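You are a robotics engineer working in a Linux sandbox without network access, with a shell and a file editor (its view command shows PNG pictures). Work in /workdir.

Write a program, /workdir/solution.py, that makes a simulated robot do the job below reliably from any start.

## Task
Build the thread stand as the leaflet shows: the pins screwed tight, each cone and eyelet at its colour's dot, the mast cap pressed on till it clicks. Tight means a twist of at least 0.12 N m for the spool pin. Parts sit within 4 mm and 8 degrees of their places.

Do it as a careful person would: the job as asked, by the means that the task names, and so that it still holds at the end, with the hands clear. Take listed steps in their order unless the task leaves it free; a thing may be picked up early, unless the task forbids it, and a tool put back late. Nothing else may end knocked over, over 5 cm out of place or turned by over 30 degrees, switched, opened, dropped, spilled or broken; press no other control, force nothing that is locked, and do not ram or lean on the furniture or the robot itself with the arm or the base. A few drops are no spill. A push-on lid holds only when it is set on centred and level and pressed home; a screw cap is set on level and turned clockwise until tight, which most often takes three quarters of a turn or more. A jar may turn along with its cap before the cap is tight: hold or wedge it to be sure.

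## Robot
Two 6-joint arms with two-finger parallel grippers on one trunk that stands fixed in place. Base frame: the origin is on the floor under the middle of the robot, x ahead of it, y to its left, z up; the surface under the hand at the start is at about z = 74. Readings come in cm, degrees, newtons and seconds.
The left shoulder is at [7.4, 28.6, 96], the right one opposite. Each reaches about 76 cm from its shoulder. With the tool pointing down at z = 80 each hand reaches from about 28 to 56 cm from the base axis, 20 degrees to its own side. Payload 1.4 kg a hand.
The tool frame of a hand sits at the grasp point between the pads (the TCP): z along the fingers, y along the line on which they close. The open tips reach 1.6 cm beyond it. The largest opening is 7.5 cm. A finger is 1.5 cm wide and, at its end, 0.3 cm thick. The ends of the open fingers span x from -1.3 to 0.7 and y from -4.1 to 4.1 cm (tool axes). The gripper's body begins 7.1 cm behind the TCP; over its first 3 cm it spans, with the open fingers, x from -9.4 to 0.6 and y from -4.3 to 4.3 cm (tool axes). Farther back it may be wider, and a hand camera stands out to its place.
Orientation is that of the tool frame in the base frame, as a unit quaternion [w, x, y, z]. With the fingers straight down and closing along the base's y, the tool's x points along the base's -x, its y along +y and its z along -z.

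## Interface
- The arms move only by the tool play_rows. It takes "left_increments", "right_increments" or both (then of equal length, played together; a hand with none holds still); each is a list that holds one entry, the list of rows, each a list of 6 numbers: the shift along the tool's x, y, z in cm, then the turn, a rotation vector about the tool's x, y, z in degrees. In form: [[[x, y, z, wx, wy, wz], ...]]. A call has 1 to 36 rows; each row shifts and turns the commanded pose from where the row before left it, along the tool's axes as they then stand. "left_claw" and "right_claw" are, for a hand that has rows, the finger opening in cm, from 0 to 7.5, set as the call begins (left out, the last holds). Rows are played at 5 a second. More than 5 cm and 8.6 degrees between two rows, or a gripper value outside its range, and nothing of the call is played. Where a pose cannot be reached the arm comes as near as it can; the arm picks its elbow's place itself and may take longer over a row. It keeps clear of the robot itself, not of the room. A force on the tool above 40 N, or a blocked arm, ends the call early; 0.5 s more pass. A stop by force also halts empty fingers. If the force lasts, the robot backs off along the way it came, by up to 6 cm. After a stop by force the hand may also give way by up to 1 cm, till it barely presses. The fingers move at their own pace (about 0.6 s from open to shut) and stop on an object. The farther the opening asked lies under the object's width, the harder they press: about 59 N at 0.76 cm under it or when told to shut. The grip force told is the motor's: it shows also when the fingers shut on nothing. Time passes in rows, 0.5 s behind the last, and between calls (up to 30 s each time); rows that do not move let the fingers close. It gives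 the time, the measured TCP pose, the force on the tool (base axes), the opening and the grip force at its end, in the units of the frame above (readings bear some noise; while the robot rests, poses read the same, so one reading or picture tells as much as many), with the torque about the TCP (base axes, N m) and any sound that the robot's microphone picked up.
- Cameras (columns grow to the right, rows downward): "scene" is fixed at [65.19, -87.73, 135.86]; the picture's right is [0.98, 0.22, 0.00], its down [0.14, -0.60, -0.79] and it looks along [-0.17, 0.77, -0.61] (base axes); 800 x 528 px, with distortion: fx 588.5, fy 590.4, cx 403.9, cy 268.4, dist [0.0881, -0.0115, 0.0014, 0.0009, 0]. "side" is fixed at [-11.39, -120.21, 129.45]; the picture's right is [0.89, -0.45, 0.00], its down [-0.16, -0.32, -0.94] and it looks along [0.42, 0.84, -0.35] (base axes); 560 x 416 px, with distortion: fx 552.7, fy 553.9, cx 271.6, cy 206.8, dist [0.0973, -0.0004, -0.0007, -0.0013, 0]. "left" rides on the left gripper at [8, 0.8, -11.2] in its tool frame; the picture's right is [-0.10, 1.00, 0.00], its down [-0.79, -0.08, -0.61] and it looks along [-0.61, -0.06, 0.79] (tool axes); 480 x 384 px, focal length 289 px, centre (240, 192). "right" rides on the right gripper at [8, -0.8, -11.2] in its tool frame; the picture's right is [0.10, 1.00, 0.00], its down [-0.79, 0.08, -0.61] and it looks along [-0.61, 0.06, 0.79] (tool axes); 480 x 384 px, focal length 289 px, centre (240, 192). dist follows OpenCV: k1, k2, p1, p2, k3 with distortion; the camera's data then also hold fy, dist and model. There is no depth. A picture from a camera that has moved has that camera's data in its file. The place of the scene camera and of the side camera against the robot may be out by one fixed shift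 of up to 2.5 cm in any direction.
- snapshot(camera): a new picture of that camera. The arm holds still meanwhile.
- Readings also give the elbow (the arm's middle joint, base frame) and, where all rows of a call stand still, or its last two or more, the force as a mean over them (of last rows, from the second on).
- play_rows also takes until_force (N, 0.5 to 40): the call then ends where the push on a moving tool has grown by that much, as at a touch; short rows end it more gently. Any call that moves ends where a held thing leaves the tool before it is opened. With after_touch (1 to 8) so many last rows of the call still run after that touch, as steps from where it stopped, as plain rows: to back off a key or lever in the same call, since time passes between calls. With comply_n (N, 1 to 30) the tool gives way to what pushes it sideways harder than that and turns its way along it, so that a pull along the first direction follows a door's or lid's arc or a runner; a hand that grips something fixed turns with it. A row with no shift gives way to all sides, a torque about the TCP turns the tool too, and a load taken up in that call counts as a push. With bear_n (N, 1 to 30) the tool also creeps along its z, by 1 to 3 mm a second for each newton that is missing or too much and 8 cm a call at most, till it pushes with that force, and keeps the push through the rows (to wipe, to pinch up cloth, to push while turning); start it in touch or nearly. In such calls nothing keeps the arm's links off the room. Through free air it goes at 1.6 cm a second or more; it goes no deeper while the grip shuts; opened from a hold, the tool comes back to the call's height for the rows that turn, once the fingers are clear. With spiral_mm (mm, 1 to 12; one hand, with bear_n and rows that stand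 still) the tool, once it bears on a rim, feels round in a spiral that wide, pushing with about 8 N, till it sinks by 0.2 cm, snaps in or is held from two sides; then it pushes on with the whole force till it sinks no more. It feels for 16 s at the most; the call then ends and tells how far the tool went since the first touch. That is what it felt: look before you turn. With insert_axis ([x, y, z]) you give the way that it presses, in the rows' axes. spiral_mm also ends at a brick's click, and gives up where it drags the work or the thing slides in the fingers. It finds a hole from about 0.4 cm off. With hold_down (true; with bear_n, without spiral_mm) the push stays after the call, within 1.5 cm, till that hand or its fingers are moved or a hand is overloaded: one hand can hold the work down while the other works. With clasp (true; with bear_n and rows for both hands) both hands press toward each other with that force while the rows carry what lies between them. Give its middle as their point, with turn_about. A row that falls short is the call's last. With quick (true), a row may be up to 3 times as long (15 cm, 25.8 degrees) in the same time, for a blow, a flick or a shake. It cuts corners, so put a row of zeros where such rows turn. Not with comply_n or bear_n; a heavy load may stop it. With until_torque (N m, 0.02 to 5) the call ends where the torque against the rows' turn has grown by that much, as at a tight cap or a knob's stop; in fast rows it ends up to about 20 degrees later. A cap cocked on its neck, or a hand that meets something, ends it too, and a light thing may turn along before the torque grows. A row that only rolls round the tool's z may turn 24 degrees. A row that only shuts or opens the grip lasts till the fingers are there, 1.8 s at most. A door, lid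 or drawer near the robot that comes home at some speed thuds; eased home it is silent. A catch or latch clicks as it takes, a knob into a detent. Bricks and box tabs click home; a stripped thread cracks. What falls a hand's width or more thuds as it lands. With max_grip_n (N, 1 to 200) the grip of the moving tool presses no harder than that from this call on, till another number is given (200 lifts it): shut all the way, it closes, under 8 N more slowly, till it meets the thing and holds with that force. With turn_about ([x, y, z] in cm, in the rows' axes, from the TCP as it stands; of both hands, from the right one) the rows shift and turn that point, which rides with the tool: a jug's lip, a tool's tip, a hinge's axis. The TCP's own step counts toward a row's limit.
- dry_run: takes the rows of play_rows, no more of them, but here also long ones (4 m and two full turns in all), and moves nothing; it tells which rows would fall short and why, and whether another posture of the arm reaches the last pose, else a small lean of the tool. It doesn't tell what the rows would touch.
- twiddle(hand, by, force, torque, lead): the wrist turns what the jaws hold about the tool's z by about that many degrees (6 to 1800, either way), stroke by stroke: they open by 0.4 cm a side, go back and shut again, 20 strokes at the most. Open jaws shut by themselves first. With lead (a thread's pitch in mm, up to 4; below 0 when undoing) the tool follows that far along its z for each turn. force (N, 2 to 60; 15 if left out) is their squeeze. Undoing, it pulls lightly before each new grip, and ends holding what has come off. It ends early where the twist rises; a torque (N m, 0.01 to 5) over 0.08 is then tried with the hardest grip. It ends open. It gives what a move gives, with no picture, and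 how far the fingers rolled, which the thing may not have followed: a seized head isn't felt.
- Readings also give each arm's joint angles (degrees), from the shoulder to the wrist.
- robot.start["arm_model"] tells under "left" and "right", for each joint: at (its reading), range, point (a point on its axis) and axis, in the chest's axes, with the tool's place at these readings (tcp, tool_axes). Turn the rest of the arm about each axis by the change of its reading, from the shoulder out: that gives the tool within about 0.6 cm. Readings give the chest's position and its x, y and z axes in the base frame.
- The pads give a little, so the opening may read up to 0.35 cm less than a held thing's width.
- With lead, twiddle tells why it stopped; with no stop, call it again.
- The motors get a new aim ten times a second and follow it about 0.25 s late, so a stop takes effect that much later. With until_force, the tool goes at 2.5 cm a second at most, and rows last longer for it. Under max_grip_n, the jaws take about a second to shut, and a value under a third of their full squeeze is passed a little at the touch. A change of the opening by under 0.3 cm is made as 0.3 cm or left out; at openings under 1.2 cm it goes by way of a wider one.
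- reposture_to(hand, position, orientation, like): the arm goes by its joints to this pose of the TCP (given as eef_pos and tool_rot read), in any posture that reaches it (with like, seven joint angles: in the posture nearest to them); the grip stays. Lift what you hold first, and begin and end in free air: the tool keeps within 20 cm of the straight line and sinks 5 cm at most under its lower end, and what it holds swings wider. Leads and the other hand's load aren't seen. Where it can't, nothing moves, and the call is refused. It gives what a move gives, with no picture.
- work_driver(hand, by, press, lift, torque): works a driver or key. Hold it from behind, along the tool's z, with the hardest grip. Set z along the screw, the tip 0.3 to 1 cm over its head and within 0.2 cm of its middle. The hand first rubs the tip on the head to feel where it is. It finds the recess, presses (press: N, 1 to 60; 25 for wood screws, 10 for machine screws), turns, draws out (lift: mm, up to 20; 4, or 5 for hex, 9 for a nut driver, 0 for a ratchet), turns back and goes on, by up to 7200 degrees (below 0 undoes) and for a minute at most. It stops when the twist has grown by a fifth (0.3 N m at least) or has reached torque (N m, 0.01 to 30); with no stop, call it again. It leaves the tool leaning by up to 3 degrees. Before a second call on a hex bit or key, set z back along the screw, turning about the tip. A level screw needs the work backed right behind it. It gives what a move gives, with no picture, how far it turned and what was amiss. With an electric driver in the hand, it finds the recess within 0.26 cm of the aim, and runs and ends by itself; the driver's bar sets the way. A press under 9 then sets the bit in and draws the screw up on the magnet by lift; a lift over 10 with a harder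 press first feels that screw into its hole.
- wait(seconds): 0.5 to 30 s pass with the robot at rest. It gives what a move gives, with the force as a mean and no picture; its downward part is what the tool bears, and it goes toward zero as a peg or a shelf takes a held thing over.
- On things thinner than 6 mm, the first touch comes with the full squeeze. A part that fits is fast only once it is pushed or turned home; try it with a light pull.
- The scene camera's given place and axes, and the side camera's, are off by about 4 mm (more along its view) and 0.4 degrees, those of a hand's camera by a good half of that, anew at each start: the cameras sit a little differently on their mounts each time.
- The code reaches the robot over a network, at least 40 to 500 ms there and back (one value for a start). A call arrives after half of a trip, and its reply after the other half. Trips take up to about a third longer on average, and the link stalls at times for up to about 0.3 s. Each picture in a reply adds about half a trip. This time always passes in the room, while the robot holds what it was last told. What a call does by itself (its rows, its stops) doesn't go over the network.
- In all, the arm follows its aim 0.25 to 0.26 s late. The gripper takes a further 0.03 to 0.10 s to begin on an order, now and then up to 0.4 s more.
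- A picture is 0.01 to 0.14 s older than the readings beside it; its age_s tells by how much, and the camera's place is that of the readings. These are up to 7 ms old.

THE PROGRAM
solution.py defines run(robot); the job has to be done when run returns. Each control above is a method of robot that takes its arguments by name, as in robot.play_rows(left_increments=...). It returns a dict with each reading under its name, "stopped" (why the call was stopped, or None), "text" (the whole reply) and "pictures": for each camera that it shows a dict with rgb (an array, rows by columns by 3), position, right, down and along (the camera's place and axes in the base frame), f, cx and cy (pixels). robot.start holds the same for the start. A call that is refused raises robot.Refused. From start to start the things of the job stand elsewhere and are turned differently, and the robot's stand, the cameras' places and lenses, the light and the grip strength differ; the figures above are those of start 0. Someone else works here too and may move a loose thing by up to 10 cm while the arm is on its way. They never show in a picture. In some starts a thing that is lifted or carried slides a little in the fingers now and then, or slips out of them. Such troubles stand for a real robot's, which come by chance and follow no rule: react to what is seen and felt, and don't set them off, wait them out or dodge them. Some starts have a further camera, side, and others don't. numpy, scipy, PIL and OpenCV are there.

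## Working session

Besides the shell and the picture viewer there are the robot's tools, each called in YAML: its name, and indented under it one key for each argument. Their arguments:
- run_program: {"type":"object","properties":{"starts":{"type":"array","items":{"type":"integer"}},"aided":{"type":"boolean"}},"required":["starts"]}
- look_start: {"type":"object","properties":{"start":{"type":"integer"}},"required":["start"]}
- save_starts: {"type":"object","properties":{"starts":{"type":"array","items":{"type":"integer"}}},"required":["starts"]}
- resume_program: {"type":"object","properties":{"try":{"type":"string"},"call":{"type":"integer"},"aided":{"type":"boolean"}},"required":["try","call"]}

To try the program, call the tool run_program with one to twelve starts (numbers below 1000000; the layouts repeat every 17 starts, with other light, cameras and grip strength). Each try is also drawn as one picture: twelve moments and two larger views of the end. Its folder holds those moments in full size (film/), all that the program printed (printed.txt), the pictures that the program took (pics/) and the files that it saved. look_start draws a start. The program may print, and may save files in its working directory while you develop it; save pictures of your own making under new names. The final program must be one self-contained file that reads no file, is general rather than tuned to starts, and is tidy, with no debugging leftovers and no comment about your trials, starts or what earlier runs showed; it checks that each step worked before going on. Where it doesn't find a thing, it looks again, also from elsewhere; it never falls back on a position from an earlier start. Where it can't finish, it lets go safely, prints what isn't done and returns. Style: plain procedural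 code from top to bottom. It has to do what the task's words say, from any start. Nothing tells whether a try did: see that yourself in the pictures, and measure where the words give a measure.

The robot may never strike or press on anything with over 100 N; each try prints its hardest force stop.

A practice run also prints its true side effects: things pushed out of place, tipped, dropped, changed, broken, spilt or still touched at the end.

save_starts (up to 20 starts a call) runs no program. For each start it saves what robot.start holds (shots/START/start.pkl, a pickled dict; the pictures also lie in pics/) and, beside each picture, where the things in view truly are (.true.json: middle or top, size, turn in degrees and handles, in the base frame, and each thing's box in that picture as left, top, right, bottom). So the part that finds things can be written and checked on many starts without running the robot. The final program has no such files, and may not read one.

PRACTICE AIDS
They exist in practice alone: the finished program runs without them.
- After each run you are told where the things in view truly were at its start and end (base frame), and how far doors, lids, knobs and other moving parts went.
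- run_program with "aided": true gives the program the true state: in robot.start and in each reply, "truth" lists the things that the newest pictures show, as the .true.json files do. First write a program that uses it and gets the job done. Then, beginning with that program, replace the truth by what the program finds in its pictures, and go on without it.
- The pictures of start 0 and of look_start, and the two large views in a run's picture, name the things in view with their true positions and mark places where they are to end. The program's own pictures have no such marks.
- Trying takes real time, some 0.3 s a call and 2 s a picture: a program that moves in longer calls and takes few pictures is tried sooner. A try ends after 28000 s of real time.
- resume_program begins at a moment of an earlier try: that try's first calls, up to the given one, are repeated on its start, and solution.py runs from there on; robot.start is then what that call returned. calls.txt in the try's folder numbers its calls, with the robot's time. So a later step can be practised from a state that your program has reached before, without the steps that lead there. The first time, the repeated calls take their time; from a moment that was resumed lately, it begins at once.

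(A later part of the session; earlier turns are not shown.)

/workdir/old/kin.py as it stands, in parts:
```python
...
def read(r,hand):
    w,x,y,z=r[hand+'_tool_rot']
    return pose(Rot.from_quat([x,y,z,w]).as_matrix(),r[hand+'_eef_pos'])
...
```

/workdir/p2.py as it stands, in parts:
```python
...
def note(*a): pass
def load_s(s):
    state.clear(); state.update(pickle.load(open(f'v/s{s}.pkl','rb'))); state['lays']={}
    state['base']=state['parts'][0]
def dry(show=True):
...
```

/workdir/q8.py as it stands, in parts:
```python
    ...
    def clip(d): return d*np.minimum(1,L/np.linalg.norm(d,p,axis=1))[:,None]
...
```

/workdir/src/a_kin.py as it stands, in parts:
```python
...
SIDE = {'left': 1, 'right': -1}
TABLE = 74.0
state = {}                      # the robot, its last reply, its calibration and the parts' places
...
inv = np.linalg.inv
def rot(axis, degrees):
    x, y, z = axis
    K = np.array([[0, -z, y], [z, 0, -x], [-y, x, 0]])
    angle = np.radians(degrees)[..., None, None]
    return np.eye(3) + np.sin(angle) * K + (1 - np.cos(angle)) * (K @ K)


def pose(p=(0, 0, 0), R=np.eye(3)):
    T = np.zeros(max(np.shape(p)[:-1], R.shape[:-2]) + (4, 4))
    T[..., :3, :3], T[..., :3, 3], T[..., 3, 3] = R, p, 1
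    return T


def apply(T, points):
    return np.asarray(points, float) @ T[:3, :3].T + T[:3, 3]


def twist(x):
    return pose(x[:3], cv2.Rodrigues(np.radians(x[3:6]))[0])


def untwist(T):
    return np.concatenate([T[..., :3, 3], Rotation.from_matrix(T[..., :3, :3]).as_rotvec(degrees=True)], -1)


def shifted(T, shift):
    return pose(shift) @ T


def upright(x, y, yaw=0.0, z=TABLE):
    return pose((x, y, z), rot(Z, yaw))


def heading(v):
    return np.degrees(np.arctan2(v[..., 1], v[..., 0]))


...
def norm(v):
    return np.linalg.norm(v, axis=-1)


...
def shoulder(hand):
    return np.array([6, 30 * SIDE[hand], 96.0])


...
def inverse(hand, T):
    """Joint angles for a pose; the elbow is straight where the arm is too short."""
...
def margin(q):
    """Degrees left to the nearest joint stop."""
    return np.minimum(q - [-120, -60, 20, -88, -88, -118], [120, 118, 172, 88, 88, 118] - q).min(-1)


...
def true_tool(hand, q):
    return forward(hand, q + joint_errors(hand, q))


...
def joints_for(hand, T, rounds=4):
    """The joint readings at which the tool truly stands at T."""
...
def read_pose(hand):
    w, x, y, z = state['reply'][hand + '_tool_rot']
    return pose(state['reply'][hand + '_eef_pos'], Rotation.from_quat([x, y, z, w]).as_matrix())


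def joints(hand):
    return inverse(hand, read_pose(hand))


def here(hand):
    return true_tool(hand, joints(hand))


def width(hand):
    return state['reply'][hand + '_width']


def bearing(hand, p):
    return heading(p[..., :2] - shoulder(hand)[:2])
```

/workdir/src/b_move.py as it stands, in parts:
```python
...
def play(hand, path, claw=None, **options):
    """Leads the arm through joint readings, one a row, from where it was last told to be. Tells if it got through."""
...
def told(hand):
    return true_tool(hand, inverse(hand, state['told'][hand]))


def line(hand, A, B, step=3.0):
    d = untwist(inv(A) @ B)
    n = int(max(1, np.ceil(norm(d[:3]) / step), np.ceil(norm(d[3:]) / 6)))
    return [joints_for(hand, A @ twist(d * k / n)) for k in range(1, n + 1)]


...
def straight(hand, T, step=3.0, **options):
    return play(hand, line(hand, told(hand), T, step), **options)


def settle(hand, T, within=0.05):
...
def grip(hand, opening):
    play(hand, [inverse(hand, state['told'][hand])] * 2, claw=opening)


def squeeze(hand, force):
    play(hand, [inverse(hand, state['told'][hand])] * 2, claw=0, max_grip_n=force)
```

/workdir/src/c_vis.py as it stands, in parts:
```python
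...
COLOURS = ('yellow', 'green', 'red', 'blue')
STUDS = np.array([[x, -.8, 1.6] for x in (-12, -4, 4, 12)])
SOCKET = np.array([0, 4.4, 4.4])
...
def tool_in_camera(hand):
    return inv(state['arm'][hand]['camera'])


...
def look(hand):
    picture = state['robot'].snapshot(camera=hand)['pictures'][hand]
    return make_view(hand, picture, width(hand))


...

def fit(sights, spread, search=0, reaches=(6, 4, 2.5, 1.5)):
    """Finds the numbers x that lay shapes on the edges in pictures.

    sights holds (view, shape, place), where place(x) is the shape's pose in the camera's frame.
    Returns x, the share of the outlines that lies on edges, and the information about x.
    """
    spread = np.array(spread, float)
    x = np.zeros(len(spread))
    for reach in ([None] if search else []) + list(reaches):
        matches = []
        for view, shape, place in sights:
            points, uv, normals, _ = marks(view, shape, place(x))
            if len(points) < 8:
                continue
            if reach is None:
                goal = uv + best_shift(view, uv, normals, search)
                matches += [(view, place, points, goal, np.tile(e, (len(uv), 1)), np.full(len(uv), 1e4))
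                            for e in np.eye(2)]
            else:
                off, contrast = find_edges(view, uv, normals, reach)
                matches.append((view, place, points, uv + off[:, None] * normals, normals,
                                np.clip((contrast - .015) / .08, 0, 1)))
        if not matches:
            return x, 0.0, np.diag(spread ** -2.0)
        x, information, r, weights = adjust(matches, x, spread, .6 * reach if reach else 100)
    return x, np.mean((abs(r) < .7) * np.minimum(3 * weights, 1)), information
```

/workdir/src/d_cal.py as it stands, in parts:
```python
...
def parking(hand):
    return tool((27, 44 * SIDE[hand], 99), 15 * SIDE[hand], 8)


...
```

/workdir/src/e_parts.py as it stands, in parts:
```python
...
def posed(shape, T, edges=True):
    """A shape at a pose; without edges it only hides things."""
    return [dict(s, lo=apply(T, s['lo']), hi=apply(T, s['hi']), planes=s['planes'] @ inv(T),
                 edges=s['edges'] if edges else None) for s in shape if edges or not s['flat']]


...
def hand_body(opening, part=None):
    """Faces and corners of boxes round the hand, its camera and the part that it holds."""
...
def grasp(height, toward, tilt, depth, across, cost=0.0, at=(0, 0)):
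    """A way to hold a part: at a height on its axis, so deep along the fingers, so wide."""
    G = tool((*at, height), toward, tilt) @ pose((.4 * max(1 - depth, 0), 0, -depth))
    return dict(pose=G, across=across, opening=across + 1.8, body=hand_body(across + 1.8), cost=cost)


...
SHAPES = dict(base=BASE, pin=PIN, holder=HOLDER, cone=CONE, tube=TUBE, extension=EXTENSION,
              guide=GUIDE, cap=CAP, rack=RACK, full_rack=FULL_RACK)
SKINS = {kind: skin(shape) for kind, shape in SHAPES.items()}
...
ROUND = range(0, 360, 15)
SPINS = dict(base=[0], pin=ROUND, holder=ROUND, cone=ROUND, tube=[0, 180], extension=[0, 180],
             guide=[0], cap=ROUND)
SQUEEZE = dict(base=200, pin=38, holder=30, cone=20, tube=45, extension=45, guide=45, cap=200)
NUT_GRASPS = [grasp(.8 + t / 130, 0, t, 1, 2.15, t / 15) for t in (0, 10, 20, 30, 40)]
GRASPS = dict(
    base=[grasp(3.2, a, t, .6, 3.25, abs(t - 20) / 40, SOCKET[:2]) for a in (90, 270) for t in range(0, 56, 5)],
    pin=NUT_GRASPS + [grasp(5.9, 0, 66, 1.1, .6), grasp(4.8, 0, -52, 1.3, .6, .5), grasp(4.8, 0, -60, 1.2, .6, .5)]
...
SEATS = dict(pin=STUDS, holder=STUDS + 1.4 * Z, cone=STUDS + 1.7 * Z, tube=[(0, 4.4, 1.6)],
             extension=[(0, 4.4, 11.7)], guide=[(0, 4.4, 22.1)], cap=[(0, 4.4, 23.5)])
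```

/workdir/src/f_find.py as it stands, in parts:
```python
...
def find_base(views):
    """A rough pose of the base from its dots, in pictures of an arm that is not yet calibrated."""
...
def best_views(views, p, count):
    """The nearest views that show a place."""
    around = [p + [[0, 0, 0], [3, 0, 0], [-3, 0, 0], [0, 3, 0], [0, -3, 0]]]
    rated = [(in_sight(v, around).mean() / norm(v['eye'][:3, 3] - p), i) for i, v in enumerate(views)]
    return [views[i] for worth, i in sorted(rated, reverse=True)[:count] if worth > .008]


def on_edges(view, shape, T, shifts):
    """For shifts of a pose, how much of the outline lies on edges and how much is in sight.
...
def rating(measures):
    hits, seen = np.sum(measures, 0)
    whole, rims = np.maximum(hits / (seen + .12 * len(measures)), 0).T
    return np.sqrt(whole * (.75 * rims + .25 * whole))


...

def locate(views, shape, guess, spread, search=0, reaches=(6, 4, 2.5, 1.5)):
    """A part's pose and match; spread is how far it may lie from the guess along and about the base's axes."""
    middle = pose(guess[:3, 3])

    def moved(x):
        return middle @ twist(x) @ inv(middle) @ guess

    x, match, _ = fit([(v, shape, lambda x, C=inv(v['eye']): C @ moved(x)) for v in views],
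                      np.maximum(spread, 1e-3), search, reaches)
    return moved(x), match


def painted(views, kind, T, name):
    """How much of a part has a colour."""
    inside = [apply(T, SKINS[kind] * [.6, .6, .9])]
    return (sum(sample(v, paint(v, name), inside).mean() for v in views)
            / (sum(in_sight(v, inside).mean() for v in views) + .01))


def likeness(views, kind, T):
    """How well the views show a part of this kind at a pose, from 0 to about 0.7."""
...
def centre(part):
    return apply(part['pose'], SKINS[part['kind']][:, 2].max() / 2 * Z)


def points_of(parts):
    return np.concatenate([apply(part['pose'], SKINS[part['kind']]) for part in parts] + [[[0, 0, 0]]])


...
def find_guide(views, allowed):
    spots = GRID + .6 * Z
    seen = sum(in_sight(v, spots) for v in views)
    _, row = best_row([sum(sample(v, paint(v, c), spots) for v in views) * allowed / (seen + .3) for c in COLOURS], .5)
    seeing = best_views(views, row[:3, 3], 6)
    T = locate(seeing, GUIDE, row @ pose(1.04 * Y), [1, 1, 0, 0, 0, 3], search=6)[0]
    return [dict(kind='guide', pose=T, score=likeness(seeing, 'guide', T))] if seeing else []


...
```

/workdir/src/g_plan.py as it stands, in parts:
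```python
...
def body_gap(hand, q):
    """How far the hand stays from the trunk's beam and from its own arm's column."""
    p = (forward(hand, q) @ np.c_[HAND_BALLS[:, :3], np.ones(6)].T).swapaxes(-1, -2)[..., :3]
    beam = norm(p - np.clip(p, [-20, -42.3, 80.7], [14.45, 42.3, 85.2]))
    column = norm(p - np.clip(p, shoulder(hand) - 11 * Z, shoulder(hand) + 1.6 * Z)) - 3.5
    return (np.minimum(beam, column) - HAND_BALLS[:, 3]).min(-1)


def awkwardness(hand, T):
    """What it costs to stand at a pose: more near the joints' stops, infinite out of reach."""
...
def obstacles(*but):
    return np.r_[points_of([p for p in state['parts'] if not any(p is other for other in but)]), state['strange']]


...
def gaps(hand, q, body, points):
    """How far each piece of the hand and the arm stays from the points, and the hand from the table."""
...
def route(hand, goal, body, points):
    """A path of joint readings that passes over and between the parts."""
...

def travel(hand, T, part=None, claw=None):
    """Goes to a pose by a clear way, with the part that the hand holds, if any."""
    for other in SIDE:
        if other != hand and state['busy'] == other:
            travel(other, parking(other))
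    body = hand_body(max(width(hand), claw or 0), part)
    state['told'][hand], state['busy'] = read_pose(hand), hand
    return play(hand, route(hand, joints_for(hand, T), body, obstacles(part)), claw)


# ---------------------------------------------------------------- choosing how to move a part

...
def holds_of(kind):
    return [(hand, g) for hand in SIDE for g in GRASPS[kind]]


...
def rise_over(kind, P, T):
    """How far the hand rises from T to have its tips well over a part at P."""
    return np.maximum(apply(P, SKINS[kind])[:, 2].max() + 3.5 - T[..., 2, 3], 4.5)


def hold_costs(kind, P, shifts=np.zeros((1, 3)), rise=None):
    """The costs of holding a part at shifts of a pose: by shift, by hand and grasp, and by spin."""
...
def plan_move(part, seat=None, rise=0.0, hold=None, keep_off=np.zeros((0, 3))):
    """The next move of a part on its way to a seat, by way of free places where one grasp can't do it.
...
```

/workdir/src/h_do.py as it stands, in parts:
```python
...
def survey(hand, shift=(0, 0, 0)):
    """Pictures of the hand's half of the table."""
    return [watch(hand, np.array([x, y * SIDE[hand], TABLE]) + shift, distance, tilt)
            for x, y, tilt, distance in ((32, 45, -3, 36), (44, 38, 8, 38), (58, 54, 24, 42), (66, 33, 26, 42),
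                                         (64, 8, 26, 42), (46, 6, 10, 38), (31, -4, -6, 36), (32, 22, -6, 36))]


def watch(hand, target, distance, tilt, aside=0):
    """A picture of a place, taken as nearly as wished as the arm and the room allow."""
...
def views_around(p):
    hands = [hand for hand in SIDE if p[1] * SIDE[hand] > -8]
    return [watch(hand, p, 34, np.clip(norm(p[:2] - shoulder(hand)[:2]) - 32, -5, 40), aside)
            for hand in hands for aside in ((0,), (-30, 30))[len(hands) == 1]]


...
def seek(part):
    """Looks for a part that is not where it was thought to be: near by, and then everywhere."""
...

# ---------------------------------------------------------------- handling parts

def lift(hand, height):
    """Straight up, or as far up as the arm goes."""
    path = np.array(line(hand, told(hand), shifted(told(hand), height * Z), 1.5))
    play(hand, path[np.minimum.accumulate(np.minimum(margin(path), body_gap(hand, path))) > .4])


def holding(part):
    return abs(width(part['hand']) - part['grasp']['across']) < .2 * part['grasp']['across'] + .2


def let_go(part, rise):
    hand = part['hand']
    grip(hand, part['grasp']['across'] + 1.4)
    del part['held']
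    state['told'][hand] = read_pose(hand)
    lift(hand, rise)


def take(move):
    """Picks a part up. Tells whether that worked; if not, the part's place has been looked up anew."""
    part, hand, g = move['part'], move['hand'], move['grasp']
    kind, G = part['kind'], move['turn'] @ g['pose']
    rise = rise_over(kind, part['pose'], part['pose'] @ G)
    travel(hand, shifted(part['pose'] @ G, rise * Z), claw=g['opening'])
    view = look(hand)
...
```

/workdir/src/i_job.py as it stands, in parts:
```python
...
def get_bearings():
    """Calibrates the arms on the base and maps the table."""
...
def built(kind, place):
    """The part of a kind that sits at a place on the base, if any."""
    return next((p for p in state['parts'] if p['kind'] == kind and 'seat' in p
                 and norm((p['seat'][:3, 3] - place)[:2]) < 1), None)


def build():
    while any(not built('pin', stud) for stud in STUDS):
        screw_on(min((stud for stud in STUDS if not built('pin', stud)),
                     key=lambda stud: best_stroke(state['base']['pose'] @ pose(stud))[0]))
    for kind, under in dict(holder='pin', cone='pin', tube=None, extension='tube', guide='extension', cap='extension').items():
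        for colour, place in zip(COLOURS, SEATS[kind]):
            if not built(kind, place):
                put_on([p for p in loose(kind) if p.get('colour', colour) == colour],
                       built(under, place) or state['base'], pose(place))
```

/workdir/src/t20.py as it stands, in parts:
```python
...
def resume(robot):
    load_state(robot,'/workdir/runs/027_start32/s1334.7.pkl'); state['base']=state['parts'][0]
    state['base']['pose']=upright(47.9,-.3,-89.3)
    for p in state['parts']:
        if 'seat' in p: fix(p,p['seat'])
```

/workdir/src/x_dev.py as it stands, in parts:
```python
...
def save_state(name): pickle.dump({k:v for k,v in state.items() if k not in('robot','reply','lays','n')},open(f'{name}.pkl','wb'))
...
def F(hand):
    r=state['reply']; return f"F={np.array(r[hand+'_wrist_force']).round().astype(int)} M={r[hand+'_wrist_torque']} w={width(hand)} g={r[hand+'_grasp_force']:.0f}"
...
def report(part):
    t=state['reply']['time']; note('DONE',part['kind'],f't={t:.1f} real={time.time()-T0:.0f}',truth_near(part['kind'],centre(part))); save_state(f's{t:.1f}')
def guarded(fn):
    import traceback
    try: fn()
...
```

View /workdir/v/a.png

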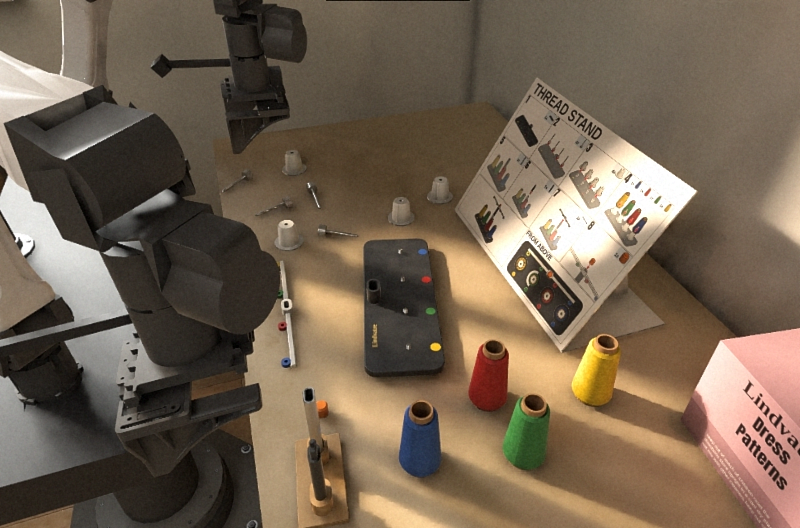

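```bash
cd /workdir && mkdir -p old/src4 && cp src/*.py old/src4/ && python3 - <<'E'
p='src/c_vis.py'; s=open(p).read()
s=s.replace("def fit(sights, spread, search=0, reaches=(6, 4, 2.5, 1.5)):","def fit(sights, spread, search=0, reaches=(6, 4, 2.5, 1.5), start=0.0):")
s=s.replace("    x = np.zeros(len(spread))\n    for reach in ([None]","    x = np.zeros(len(spread)) + start\n    for reach in ([None]")
open(p,'w').write(s)

p='src/f_find.py'; s=open(p).read()
a=s.index("def locate("); b=s.index("def painted")
s=s[:a]+'''def locate(views, shape, guess, spread, search=0.0, reaches=(6, 4, 2.5, 1.5)):
    """A part's pose and match; spread is how far it may lie from the guess along and about the base's axes.

    With search, level shifts of up to that length and turns about the vertical are tried first.
    """
    middle = pose(guess[:3, 3])

    def moved(x):
        return middle @ twist(x) @ inv(middle) @ guess

    start, best = np.zeros(6), 0
    if search:
        steps = np.linspace(-search, search, 29)
        shifts = np.array([(x, y, 0) for x in steps for y in steps if np.hypot(x, y) <= search])
        for turn in np.linspace(-2, 2, 9 if spread[5] else 1) * spread[5]:
            score = rating([on_edges(v, shape, moved(np.r_[np.zeros(5), turn]), shifts) for v in views])
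            score *= 1 - .2 * (norm(shifts) / search) ** 2
            if score.max() > best:
                start, best = np.r_[shifts[score.argmax()], 0, 0, turn], score.max()
    x, match, _ = fit([(v, shape, lambda x, C=inv(v['eye']): C @ moved(x)) for v in views],
                      np.maximum(spread, 1e-3), 0, reaches, start)
    return moved(x), match


'''+s[b:]
s=s.replace("[1, 1, 0, 0, 0, 3], search=6)[0]","[1, 1, 0, 0, 0, 3], search=1.5)[0]")
open(p,'w').write(s)

p='src/e_parts.py'; s=open(p).read()
s=s.replace("    base=[grasp(3.2, a, t, .6, 3.25, abs(t - 20) / 40, SOCKET[:2]) for a in (90, 270) for t in range(0, 56, 5)],",
"    base=[grasp(3.1 + t / 200, a, t, .7, (2.3, 3.25)[a % 180 > 0], abs(t - 20) / 40, SOCKET[:2])\n          for a in range(0, 360, 90) for t in range(0, 61, 5)],")
open(p,'w').write(s)

p='src/g_plan.py'; s=open(p).read()
a=s.index("def travel("); b=s.index("# ---------------------------------------------------------------- choosing")
s=s[:a]+'''def lift(hand, height):
    """Straight up, or as far up as the arm goes."""
    path = np.array(line(hand, told(hand), shifted(told(hand), height * Z), 1.5))
    play(hand, path[np.minimum.accumulate(np.minimum(margin(path), body_gap(hand, path))) > .4])


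def holding(part):
    return abs(width(part['hand']) - part['grasp']['across']) < .2 * part['grasp']['across'] + .2


def travel(hand, T, part=None, claw=None):
    """Goes to a pose by a clear way, with the part that the hand holds, if any."""
    for other in SIDE:
        if other != hand and state['busy'] == other:
            travel(other, parking(other))
    body = hand_body(max(width(hand), claw or 0), part)
    for _ in range(3):
        state['told'][hand], state['busy'] = read_pose(hand), hand
        if play(hand, route(hand, joints_for(hand, T), body, obstacles(part)), claw) or part and not holding(part):
            break
        lift(hand, 3)


'''+s[b:]
open(p,'w').write(s)

p='src/b_move.py'; s=open(p).read()
s=s.replace('''def line(hand''','''def loaded_joints(hand):
    """The joint readings of a hand that pushes, with the bending that the motors don't see."""
    q = joints(hand)
    return q - [.3, .3, .35, .14, .14, .14] * (inverse(hand, state['told'][hand]) - q)


def height_over(hand, T):
    return (true_tool(hand, loaded_joints(hand)) - T)[2, 3]


def line(hand''')
open(p,'w').write(s)

p='src/h_do.py'; s=open(p).read()
a=s.index("# ---------------------------------------------------------------- handling")
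s=s[:a]+'''def stand(target=None):
    """The shape of what is built, in the base's frame. With a target, all else only hides things."""
    return sum((posed(SHAPES[p['kind']], p['seat'], target is None or p is target)
                for p in state['parts'] if 'seat' in p), [])


def fix(part, seat):
    part.update(seat=seat, pose=state['base']['pose'] @ seat)


def see_stand(view, guess, search, in_front=()):
    return locate([view], stand() + list(in_front), guess, np.array([.5, .5, .15, .3, .3, 1.3]) * search, search)


def find_stand():
    """Measures anew where the base stands."""
    guess = state['base']['pose']
    for attempt in range(3):
        views = views_around(guess[:3, 3]) if attempt < 2 else survey('left') + survey('right')
        guess = (attempt and find_base(views) or [guess])[0]
        seen = [see_stand(view, guess, 2.5) for view in best_views(views, guess[:3, 3], 3)]
        seen = [see_stand(view, B, 1) for view, (B, _) in zip(best_views(views, guess[:3, 3], 3), seen)]
        note('stand', [(untwist(inv(guess) @ B).round(2).tolist(), round(float(m), 2)) for B, m in seen])
        seen = [B for B, match in seen if match > .6]
        if seen:
            B = np.mean(seen, 0)
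            state['base']['pose'] = upright(*B[:2, 3], heading(B[:, 0]))
            for part in [p for p in state['parts'] if 'seat' in p]:
                fix(part, part['seat'])
            return
    raise RuntimeError("the base can't be found")


# ---------------------------------------------------------------- handling parts

def let_go(part, rise):
    hand = part['hand']
    grip(hand, max(part['grasp']['across'], width(hand)) + 1.4)
    del part['held']
    state['told'][hand] = read_pose(hand)
    lift(hand, rise)


def dropped(part):
    """Tells whether the hand has lost its part; if so, the part is looked for."""
    if holding(part):
        return False
    below = here(part['hand']) @ part['held']
    note('DROPPED', part['kind'], below[:3, 3], F(part['hand']))
    part['pose'] = shifted(below, (TABLE - below[2, 3]) * Z)
    let_go(part, 7)
    seek(part)
    return True


def reach_down(move):
    """Looks at a part from above and lowers the open hand round it. Tells whether it was where it was thought to be."""
    part, hand, g = move['part'], move['hand'], move['grasp']
    kind, G = part['kind'], move['turn'] @ g['pose']
    travel(hand, shifted(part['pose'] @ G, rise_over(kind, part['pose'], part['pose'] @ G) * Z), claw=g['opening'])
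    view = look(hand)
    turnable = SPINS[kind] != ROUND or part['pose'][2, 2] < .9
    P, match = locate([view], SHAPES[kind], part['pose'], [.6, .6, .12, 0, 0, (2 if kind == 'base' else 6) * turnable], 1.6)
    note('take', kind, hand, untwist(inv(part['pose']) @ P)[[0, 1, 2, 4, 5]], match, likeness([view], kind, P))
    if match < .35:
        find_stand() if kind == 'base' else seek(part)
        return False
    off = norm((P - part['pose'])[:2, 3])
    part['pose'] = shifted(P, (part['pose'] - P)[2, 3] * Z)
    if off > 1.2 or not np.isfinite(awkwardness(hand, P @ G)):
        return False
    T = P @ G
    straight(hand, shifted(T, 1.8 * Z), step=1.5)
    settle(hand, shifted(T, 1.8 * Z), .1)
    straight(hand, shifted(T, -.2 * Z * (g['across'] < 1)), step=.7)
    held = inv(here(hand)) @ P @ move['turn']
    part.update(hand=hand, grasp=g, held=shifted(held, -(held @ g['pose'])[1, 3] * Y))
    note(' down', (here(hand) - T)[:3, 3], F(hand))
    return True


def take(move):
    """Picks a part up. Tells whether that worked; if not, the part's place has been looked up anew."""
    if not reach_down(move):
        return False
    squeeze(move['hand'], SQUEEZE[move['part']['kind']])
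    if holding(move['part']):
        lift(move['hand'], 4.5)
    return not dropped(move['part'])


def look_in_hand(part):
    """Measures how a part lies in the hand, and gives the picture."""
    view, C = look(part['hand']), tool_in_camera(part['hand'])
    best = -1, None
    for pitch, search in ((0, 5), (0, 18), (8, 18), (-8, 18), (18, 25), (-18, 25), (30, 25), (-30, 25)):
        held = twist([0, 0, 0, 0, pitch, 0]) @ part['held']
        x, match, _ = fit([(view, SHAPES[part['kind']], lambda x: C @ twist(x) @ held)],
                          np.array([.25, .08, .25, 1.5, 3, 1.5]) * (1, 2)[search > 5], search)
        if match > best[0] + .1:
            best = match, twist(x) @ held
        if best[0] > .6:
            break
    note(' held', untwist(best[1] @ inv(part['held'])), best[0])
    if best[0] > .3:
        part['held'] = best[1]
    return view


def fits_at(part, T):
    """Whether the hand that holds a part can stand at T."""
    hand = part['hand']
    return (np.isfinite(awkwardness(hand, T))
            and gaps(hand, joints_for(hand, T), hand_body(width(hand)), obstacles(part)).min() > -.2)


def set_down(move):
    part, hand, P = move['part'], move['hand'], move['place']
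    T = P @ move['grasp']['pose']
    travel(hand, shifted(T, 3.5 * Z), part)
    if not dropped(part):
        look_in_hand(part)
        if fits_at(part, P @ inv(part['held'])):
            T = P @ inv(part['held'])
        T = shifted(T, (points_of([dict(part, pose=P)])[:-1, 2].min()
                        - apply(T @ part['held'], SKINS[part['kind']])[:, 2].min()) * Z)
        straight(hand, shifted(T, 1.5 * Z), step=1)
        straight(hand, shifted(T, -.2 * Z), step=.5)
        note(' set', (here(hand) - T)[:3, 3], F(hand))
        straight(hand, shifted(T, (here(hand) - T)[2, 3] * Z))
        part['pose'] = P
        let_go(part, rise_over(part['kind'], P, T))


def loose(*kinds):
    return [p for p in state['parts'] if p['kind'] in kinds and 'seat' not in p]


def put_aside(parts, keep_off=np.zeros((0, 3))):
    """Moves the first of the parts that can be moved to a free place away from the points keep_off."""
    for part in parts:
        move = plan_move(part, keep_off=keep_off)
        if move['cost'] < np.inf:
            note('aside', part['kind'], move['cost'], centre(part), move['place'][:3, 3])
            if 'held' in part or take(move):
                set_down(move)
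            return
    raise RuntimeError('there is no room to work')


def fetch(parts, seat, rise, hold=None):
    """Gets one of the parts into a hand in a way that suits its seat, and tells the move that is left."""
    for _ in range(14):
        move = min((plan_move(part, seat, rise, hold) for part in parts), key=lambda m: m['cost'])
        if move['cost'] == np.inf:
            around = points_of(parts[:1] + [dict(parts[0], pose=seat)])[:-1]
            others = [p for p in loose('pin', 'holder', 'cone', 'guide', 'cap') if p is not parts[0]]
            put_aside(sorted(others, key=lambda p: norm((centre(p) - centre(parts[0]))[:2])),
                      np.concatenate([around + shift for shift in (0, -9 * X, 6 * Y, -6 * Y)]))
            continue
        note('move', move['cost'], move['last'], centre(move['part']).round(), move['place'][:3, 3].round(), round(np.degrees(np.arccos(-move['grasp']['pose'][2, 2]))))
        if take(move):
            if move['last']:
                return move
            set_down(move)
    raise RuntimeError(f"the {parts[0]['kind']} could not be picked up")


# ---------------------------------------------------------------- drawing the base nearer

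def overreach(B):
    """By how much the farthest stud or the socket lies beyond the reach at which they can be worked on."""
    places = apply(B, np.r_[STUDS, [SOCKET]])[:, :2]
    return (np.min([norm(places - shoulder(hand)[:2]) for hand in SIDE], 0) - [61, 61, 61, 61, 58.5]).max()


def best_pull():
    """The best hand, grasp and way in which to draw the base, and the parts that are in that way."""
    base, B, best = state['base'], state['base']['pose'], (np.inf,)
    things = [(p, points_of([p])[:-1]) for p in state['parts'] if p is not base] + [(dict(kind=None), state['strange'])]
    costs = hold_costs('base', B, rise=3)[0, :, 0]
    for k in np.argsort(costs)[:min(14, np.isfinite(costs).sum())]:
        hand, g = holds_of('base')[k]
        for aside in (-20, 0, 20):
            way = -rot(Z, bearing(hand, apply(B, SOCKET)) + aside)[:, 0] * min(overreach(B) + 2.5, 7)
            stages = [shifted(B, share * way) for share in (0, .5, 1)]
            swept = cKDTree(np.concatenate([apply(P, SKINS['base'])[:, :2] for P in stages]))
            postures = [joints_for(hand, P @ g['pose']) for P in stages]
            in_way = [p for p, points in things if len(points) and (
                swept.query(points[:, :2])[0].min() < 2.2
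                or min(gaps(hand, q, g['body'], points)[:-1].min() for q in postures) < 1)]
            cost = (costs[k] + awkwardness(hand, stages[2] @ g['pose']) + abs(aside) / 20 + 1.5 * overreach(stages[2])
                    + sum(2 if p['kind'] in ('pin', 'holder', 'cone', 'guide', 'cap') else np.inf for p in in_way))
            if cost < best[0]:
                best = cost, hand, g, way, in_way
    return best


def draw_base():
    """Draws the base toward an arm, eased off the table by its socket, till all of it is within reach."""
    base = state['base']
    for _ in range(16):
        cost, *pull = best_pull() if overreach(base['pose']) > 0 else [np.inf]
        if cost == np.inf:
            return
        hand, g, way, in_way = pull
        note('pull', cost, hand, g['across'], way, [p['kind'] for p in in_way], overreach(base['pose']))
        if in_way:
            length = (overreach(base['pose']) + 9) / norm(way)
            put_aside(in_way, np.concatenate([points_of([base]) + share * way for share in np.linspace(0, length, 4)]))
        elif reach_down(dict(part=base, hand=hand, grasp=g, turn=np.eye(4))):
            T = here(hand)
            squeeze(hand, SQUEEZE['base'])
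            if holding(base) and straight(hand, shifted(T, 2.4 * Z), step=.6):
                note(' lifted', (here(hand) - T)[:3, 3], F(hand))
                straight(hand, shifted(T, way + 2.4 * Z), step=.5)
            note(' pulled', (here(hand) - T)[:3, 3], F(hand))
            if holding(base):
                straight(hand, shifted(T, (here(hand) - T)[:3, 3] * [1, 1, 0]), step=.5)
                base['pose'] = shifted(base['pose'], (here(hand) - T)[:3, 3] * [1, 1, 0])
            let_go(base, 5)
            find_stand()
            report(base)


# ---------------------------------------------------------------- screwing

def best_stroke(seat):
    """The worth, the hand, the grasp and the headings, clockwise, with which a nut is best turned at its seat."""
    headings, points, best = np.arange(175, -180, -5), obstacles(), (-np.inf,)
    for hand in SIDE:
        for g in NUT_GRASPS:
            poses = pose(seat[:3, 3] + .3 * Z, rot(Z, headings)) @ g['pose']
            cost = np.maximum(awkwardness(hand, poses), awkwardness(hand, shifted(poses, Z)))
            fine = [c < 7 and gaps(hand, joints_for(hand, T), g['body'], points).min() > .5 for T, c in zip(poses, cost)]
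            for run in np.split(np.arange(len(headings)), np.flatnonzero(np.diff(fine)) + 1):
                worth = min(5 * (len(run) - 1), 190) - 20 * g['cost'] - 5 * np.mean(cost[run])
                if fine[run[0]] and len(run) > 12 and worth > best[0]:
                    easy = run[(cost + awkwardness(hand, shifted(poses, 3 * Z)))[run[:-min(len(run) - 3, 18)]].argmin()]
                    best = worth, hand, g, headings[run[0]], headings[easy], headings[run[-1]]
    return best


def arc(hand, axis, G, start, end, step=7.5):
    """The path of a tool that holds a thing by G and turns it about an upright axis."""
    return list(joints_for(hand, pose(axis, rot(Z, np.linspace(start, end, int(abs(end - start) / step) + 2)[1:])) @ G))


def start_thread(part, T, last):
    """Sets the nut on its stud and turns it. Tells whether a light pull then fails to lift it."""
    hand, P, G = part['hand'], T @ part['held'], inv(part['held'])
    start = heading(P[:, 0])
    end = max(last, start - 110)
    straight(hand, shifted(T, .1 * Z), step=.5)
    note(' on', (here(hand) - T)[:3, 3], F(hand))
    play(hand, arc(hand, P[:3, 3] + .2 * Z, G, start, end))
    low = here(hand)
    note(' turn', (here(hand) @ inv(G) - P)[:3, 3], F(hand))
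    straight(hand, shifted(told(hand), 1.7 * Z), step=.4)
    note(' pull', (here(hand) @ inv(G) - P)[:3, 3], F(hand))
    if (here(hand) - low)[2, 3] < .75:
        straight(hand, shifted(told(hand), -1.35 * Z), step=.4)
        return True
    play(hand, arc(hand, P[:3, 3] + 2.2 * Z, G, end, start))
    return False


def tighten(part, T, first, easy, last):
    """Turns a started nut, stroke by stroke, till the twist rises and the fingers slip. Tells whether it did."""
    hand, g = part['hand'], part['grasp']
    axis, G = (T @ part['held'])[:3, 3] + .55 * Z, g['pose']
    stops = np.linspace(first, last, int(np.ceil((first - last) / 60)) + 1)
    felt, turned, tight = [], 0, False

    def swing_back(to):
        grip(hand, g['opening'])
        state['told'][hand] = read_pose(hand)
        play(hand, arc(hand, axis, G, first - (first + 20 - heading((here(hand) @ inv(G))[:, 0])) % 360 + 20, to, 16), quick=True)

    def turn(start, end):
        through = play(hand, arc(hand, axis, G, start, end)) and holding(part)
        felt.append(state['reply'][hand + '_wrist_torque'][2])
        return through

    while not tight and turned < 3300:
        swing_back(first)
        settle(hand, pose(axis, rot(Z, first)) @ G, .1)
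        squeeze(hand, SQUEEZE['pin'])
        for start, end in zip(stops, stops[1:]):
            turned += start - end
            axis[2] -= (start - end) / 3600 * (turned < 2000)
            if not turn(start, end + 12 * (turned > 1650)):
                break
            if turned > 1650:
                if not turn(end + 12, end):
                    break
                tight = min(felt[-2:]) > np.median(felt) + .14
                if tight:
                    break
            across = here(hand)[:3, 1] * [1, 1, 0]
            axis += .3 * across * (across @ ((here(hand) @ inv(G))[:3, 3] - axis))
    note(' felt', turned, axis - (T @ part['held'])[:3, 3], (100 * np.array(felt)).round().astype(int).tolist(), F(hand))
    swing_back(easy)
    return tight


# ---------------------------------------------------------------- fitting parts

# For each kind: the height over its seat at which it meets its partner, from which it is lined up,
# and at which to feel whether it goes on.
ENTRIES = dict(pin=(.9, 3, ()), holder=(6.6, 7.8, (5.6, -.2)), cone=(6.3, 7.5, (3.1, -.2)), tube=(2.8, 4, (1.9, -.2)),
               extension=(2.4, 3.6, (1.5, -.3)), guide=(2.2, 3.3, (1.4, .6, -.3)), cap=(.8, 2, (-.1,)))
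# Aims round the place that the picture shows: along the camera's view, in which it tells least, and across.
TRIES = ((0, 0), (0, 0), (-.17, 0), (.17, 0), (0, .14), (0, -.14), (-.34, 0), (.34, 0),
         (-.17, .16), (.17, -.16), (-.17, -.16), (.17, .16))


def seen_shift(view, part, target, point):
    """How far from where it is thought to be a picture shows a point of the target that a held part fits on."""
    B = state['base']['pose']
    in_front = posed(SHAPES[part['kind']], inv(B) @ true_tool(view['hand'], view['q']) @ part['held'], False)
    seen, match = see_stand(view, B, 1, in_front)
    seen = seen if match > .35 else B
    closer, fine = locate([view], stand(target) + in_front, seen, [.15, .15, .1, 0, 0, 0], reaches=(5, 4, 2.5, 1.5))
    note(' target', apply(seen @ inv(B), point) - point, match, apply(closer @ inv(B), point) - point, fine)
    return apply((closer if fine > .4 else seen) @ inv(B), point) - point


def line_up(part, target, P):
    """The tool's pose that puts a held part at P, as seen from just above. None if the part has slid too far."""
    hand, (entry, rise, _) = part['hand'], ENTRIES[part['kind']]
    for _ in range(3):
        view = look_in_hand(part)
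        T = shifted(P, seen_shift(view, part, target, P[:3, 3] + entry * Z)) @ inv(part['held'])
        if not fits_at(part, T):
            return None
        off = untwist(inv(here(hand)) @ shifted(T, rise * Z))
        if norm(off[:3]) < .7 and norm(off[3:]) < 4:
            break
        straight(hand, shifted(T, rise * Z), step=1)
    return T


def slide_down(hand, T, levels):
    """Lowers the tool level by level over T; tells whether nothing held it up."""
    for z in levels:
        straight(hand, shifted(T, z * Z), step=.4)
        note('  level', z, (here(hand) - T)[:3, 3], height_over(hand, T), F(hand)[:14])
        if height_over(hand, T) > max(z, 0) + .65:
            return False
    return True


def press_home(hand, T):
    """Pushes straight down at T, harder and harder. Tells whether a click was heard."""
    for _ in range(30):
        lower = joints_for(hand, shifted(T, (height_over(hand, T) - .4) * Z))
        through = play(hand, [inverse(hand, state['told'][hand]) + .8 * (lower - loaded_joints(hand))])
        note('  press', (true_tool(hand, loaded_joints(hand)) - T)[:3, 3], F(hand)[:14])
        if any(sound in str(state['reply'].get('heard')) for sound in ('snap', 'click')):
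            return True
        if not through or state['reply'][hand + '_wrist_force'][2] > 34:
            break
    return False


def engage(part, target, P, stroke):
    """Tries a held part on its target till it goes on. Gives the tool's pose at the seat, or None."""
    hand, kind = part['hand'], part['kind']
    entry, rise, levels = ENTRIES[kind]
    for along, across in TRIES:
        T = line_up(part, target, P) if holding(part) else None
        if T is None:
            break
        T = shifted(T, along * np.cross(T[:3, 1], Z) + across * T[:3, 1])
        straight(hand, shifted(T, (entry + .45) * Z), step=.5)
        settle(hand, shifted(T, (entry + .45) * Z), .08)
        if kind == 'pin':
            home = start_thread(part, T, stroke[-1])
        else:
            home = slide_down(hand, T, levels) and (kind != 'cap' or press_home(hand, T))
        if home and holding(part):
            return T
        straight(hand, shifted(T, rise * Z), step=.7)


def sits(part):
    """Looks whether a part sits in its place, and whether the base has stayed where it was."""
    p, B = centre(part), state['base']['pose']
    tilt = np.clip(norm(p[:2] - shoulder(part['hand'])[:2]) - 27, 15, 40)
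    for aside in (0, 30, -30):
        view = watch(part['hand'], (p + B[:3, 3]) / 2 if p[2] < 90 else p - 4 * Z, 32, tilt, aside)
        seen, match = see_stand(view, B, 1)
        P, fine = locate([view], stand(part), seen, [.15, .15, .4, 0, 0, 0])
        note(' sits', untwist(inv(B) @ seen)[[0, 1, 2, 5]], match, (P - seen)[:3, 3], fine)
        if match < .45 or norm((seen - B)[:2, 3]) > .6 or abs(heading((inv(B) @ seen)[:, 0])) > 1.2:
            find_stand()
            B = state['base']['pose']
        if fine > .35:
            return True
    return False


def put_on(parts, target, place):
    """Fits one of the parts on the target, at a place on the base, and checks that it is there."""
    kind = parts[0]['kind']
    for _ in range(6):
        seat, rise, hold, stroke = state['base']['pose'] @ pose(place), ENTRIES[kind][1], None, None
        if kind == 'pin':
            _, *found = best_stroke(seat)
            if not found:
                raise RuntimeError('a stud is out of reach')
            hold, stroke = found[:2], found[2:]
            note('stroke', hold[0], hold[1]['cost'] * 15, *stroke)
        move = fetch(parts, seat, rise, hold)
        part, hand = move['part'], move['hand']
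        P = pose(seat[:3, 3], rot(Z, stroke[1])) if stroke else move['place']
        travel(hand, shifted(P, rise * Z) @ inv(part['held']), part)
        T = engage(part, target, P, stroke)
        if T is None:
            if not dropped(part):
                put_aside([part])
            find_stand()
            continue
        if stroke:
            part['slack'] = not tighten(part, T, *stroke)
        else:
            straight(hand, shifted(T, max(height_over(hand, T) - .1, 0) * Z), step=.7)
        let_go(part, rise_over(kind, P, T))
        fix(part, pose(place))
        if sits(part):
            report(part)
            return
        del part['seat']
        seek(part)
    raise RuntimeError(f'the {kind} would not go on')
'''
open(p,'w').write(s)

p='src/i_job.py'; s=open(p).read()
a=s.index("def build")
s=s[:a]+'''def build():
    """Fits the parts in the leaflet's order: the hardest stud first, else the handiest part."""
    for kind, under in dict(pin=None, holder='pin', cone='pin', tube=None, extension='tube', guide='extension',
                            cap='extension').items():
        while True:
            jobs = [([p for p in loose(kind) if p.get('colour', colour) == colour], built(under, place) or state['base'], place)
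                    for colour, place in zip(COLOURS, SEATS[kind]) if not built(kind, place)]
            if not jobs:
                break
            if kind == 'pin':
                jobs.sort(key=lambda job: best_stroke(state['base']['pose'] @ pose(job[2]))[0])
            if kind == 'cone':
                jobs.sort(key=lambda job: plan_move(job[0][0], state['base']['pose'] @ pose(job[2]), 7.5)['cost'])
            put_on(*jobs[0])
'''
open(p,'w').write(s)
E
cat > src/t18.py <<'E'
def run(robot):
    def job():
        if not resume(robot): get_bearings(); grip('left',0); save_state(f"s{state['reply']['time']:.1f}")
        draw_base()
        build()
    guarded(job)
E
./mk.sh src/t18.py; cat > p5.py <<'E'
from p2 import *
for s in sys.argv[1:]:
    load_s(s); base=state['base']; t=time.time()
    for _ in range(16):
        if overreach(base['pose'])<=0: break
        cost,hand,g,way,inw=best_pull(); print(' ',round(cost,1),hand,g['across'],round(np.degrees(np.arccos(-g['pose'][2,2]))),way,[(p['kind'],centre(p)[:2].round().tolist()) for p in inw])
        if inw:
            length = (overreach(base['pose']) + 9) / norm(way)
            m=plan_move(inw[0],keep_off=np.concatenate([points_of([base]) + share * way for share in np.linspace(0, length, 4)])); inw[0]['pose']=m['place']; print('   ->',m['place'][:3,3],m['cost'])
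        else: base['pose']=shifted(base['pose'],way*.85)
    ENT=ENTRIES; print(int(s)%17,base['pose'][:2,3],f'{time.time()-t:.0f}s')
    import p2; p2.best_stroke=lambda P,f=best_stroke:(f(P)[1:] or None)
    print(dry()); p2.best_stroke=best_stroke
E
export OMP_NUM_THREADS=1; python3 p5.py 17 20 > v/o1 & python3 p5.py 22 23 29 > v/o2; wait; cat v/o1 v/o2
```

```text
  -0.4 right 3.25 20 [-5.11 -2.18 -0.  ] [('pin', [42.0, -8.0])]
   -> [61.33 32.53 75.25] 8.690609715354135
  -2.4 right 3.25 20 [-5.11 -2.18 -0.  ] []
0 [ 53.78 -12.81] 3s
pin 13*(r0/235) 15*(r10/230) 17*(r20/145) 23*(r30/70) | hol 1 1 2 2 | con 1 2 2 2 | tub 3 | ext 2 | gui 11* | cap 3
  14.2 right 3.25 55 [-6.99 -0.37 -0.  ] [('cone', [50.0, -17.0]), ('pin', [49.0, 11.0])]
   -> [ 53. -36.  74.] 6.3914750302663705
  12.2 right 3.25 55 [-6.99 -0.37 -0.  ] [('pin', [49.0, 11.0])]
   -> [61.33 30.47 75.25] 8.844747217656106
  10.2 right 3.25 55 [-6.99 -0.37 -0.  ] []
  1.1 right 3.25 50 [-6.35 -2.95 -0.  ] [('guide', [43.0, -1.0])]
   -> [48.5 27.  74. ] 7.54999111834168
  -0.9 right 3.25 50 [-6.35 -2.95 -0.  ] []
3 [54.23 -6.27] 6s
pin 13*(l10/230) 18*(r20/140) 20*(r10/230) 20*(r10/205) | hol 1 1 2 9 | con 2 1 0 1 | tub 5 | ext 3 | gui 11* | cap 5
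  -0.2 right 3.25 45 [-4.4  -2.18 -0.  ] [('guide', [40.0, -4.0])]
   -> [57.5 18.  74. ] 6.928909444419126
  -2.2 right 3.25 45 [-4.4  -2.18 -0.  ] []
5 [52.44 -5.06] 4s
pin 4(l10/230) 14*(r20/135) 14*(r10/230) 20*(r10/230) | hol 1 1 2 10 | con 2 1 1 1 | tub 5 | ext 3 | gui 12* | cap 6
  3.5 right 3.25 45 [-6.47 -0.19 -0.  ] [('holder', [45.0, 7.0]), ('cap', [48.0, -19.0])]
   -> [57.5 27.  74. ] 5.121907574784339
  1.5 right 3.25 45 [-6.47 -0.19 -0.  ] [('cap', [48.0, -19.0])]
   -> [39.5 13.5 74. ] 6.685001361884885
  -0.5 right 3.25 45 [-6.47 -0.19 -0.  ] []
6 [54.15 -7.01] 3s
pin 13*(l20/145) 18*(r20/130) 20*(r10/230) 21*(r10/190) | hol 1 1 2 24 | con 2 0 1 1 | tub 5 | ext 3 | gui 4 | cap 4
  -3.1 right 2.3 20 [-3.99 -1.3  -0.  ] []
12 [ 49.32 -11.3 ] 1s
pin 15*(r40/115) 12*(r10/225) 12*(r10/235) 13*(r10/235) | hol 2 2 2 2 | con 1 1 1 1 | tub 3 | ext 2 | gui 8* | cap 2
```

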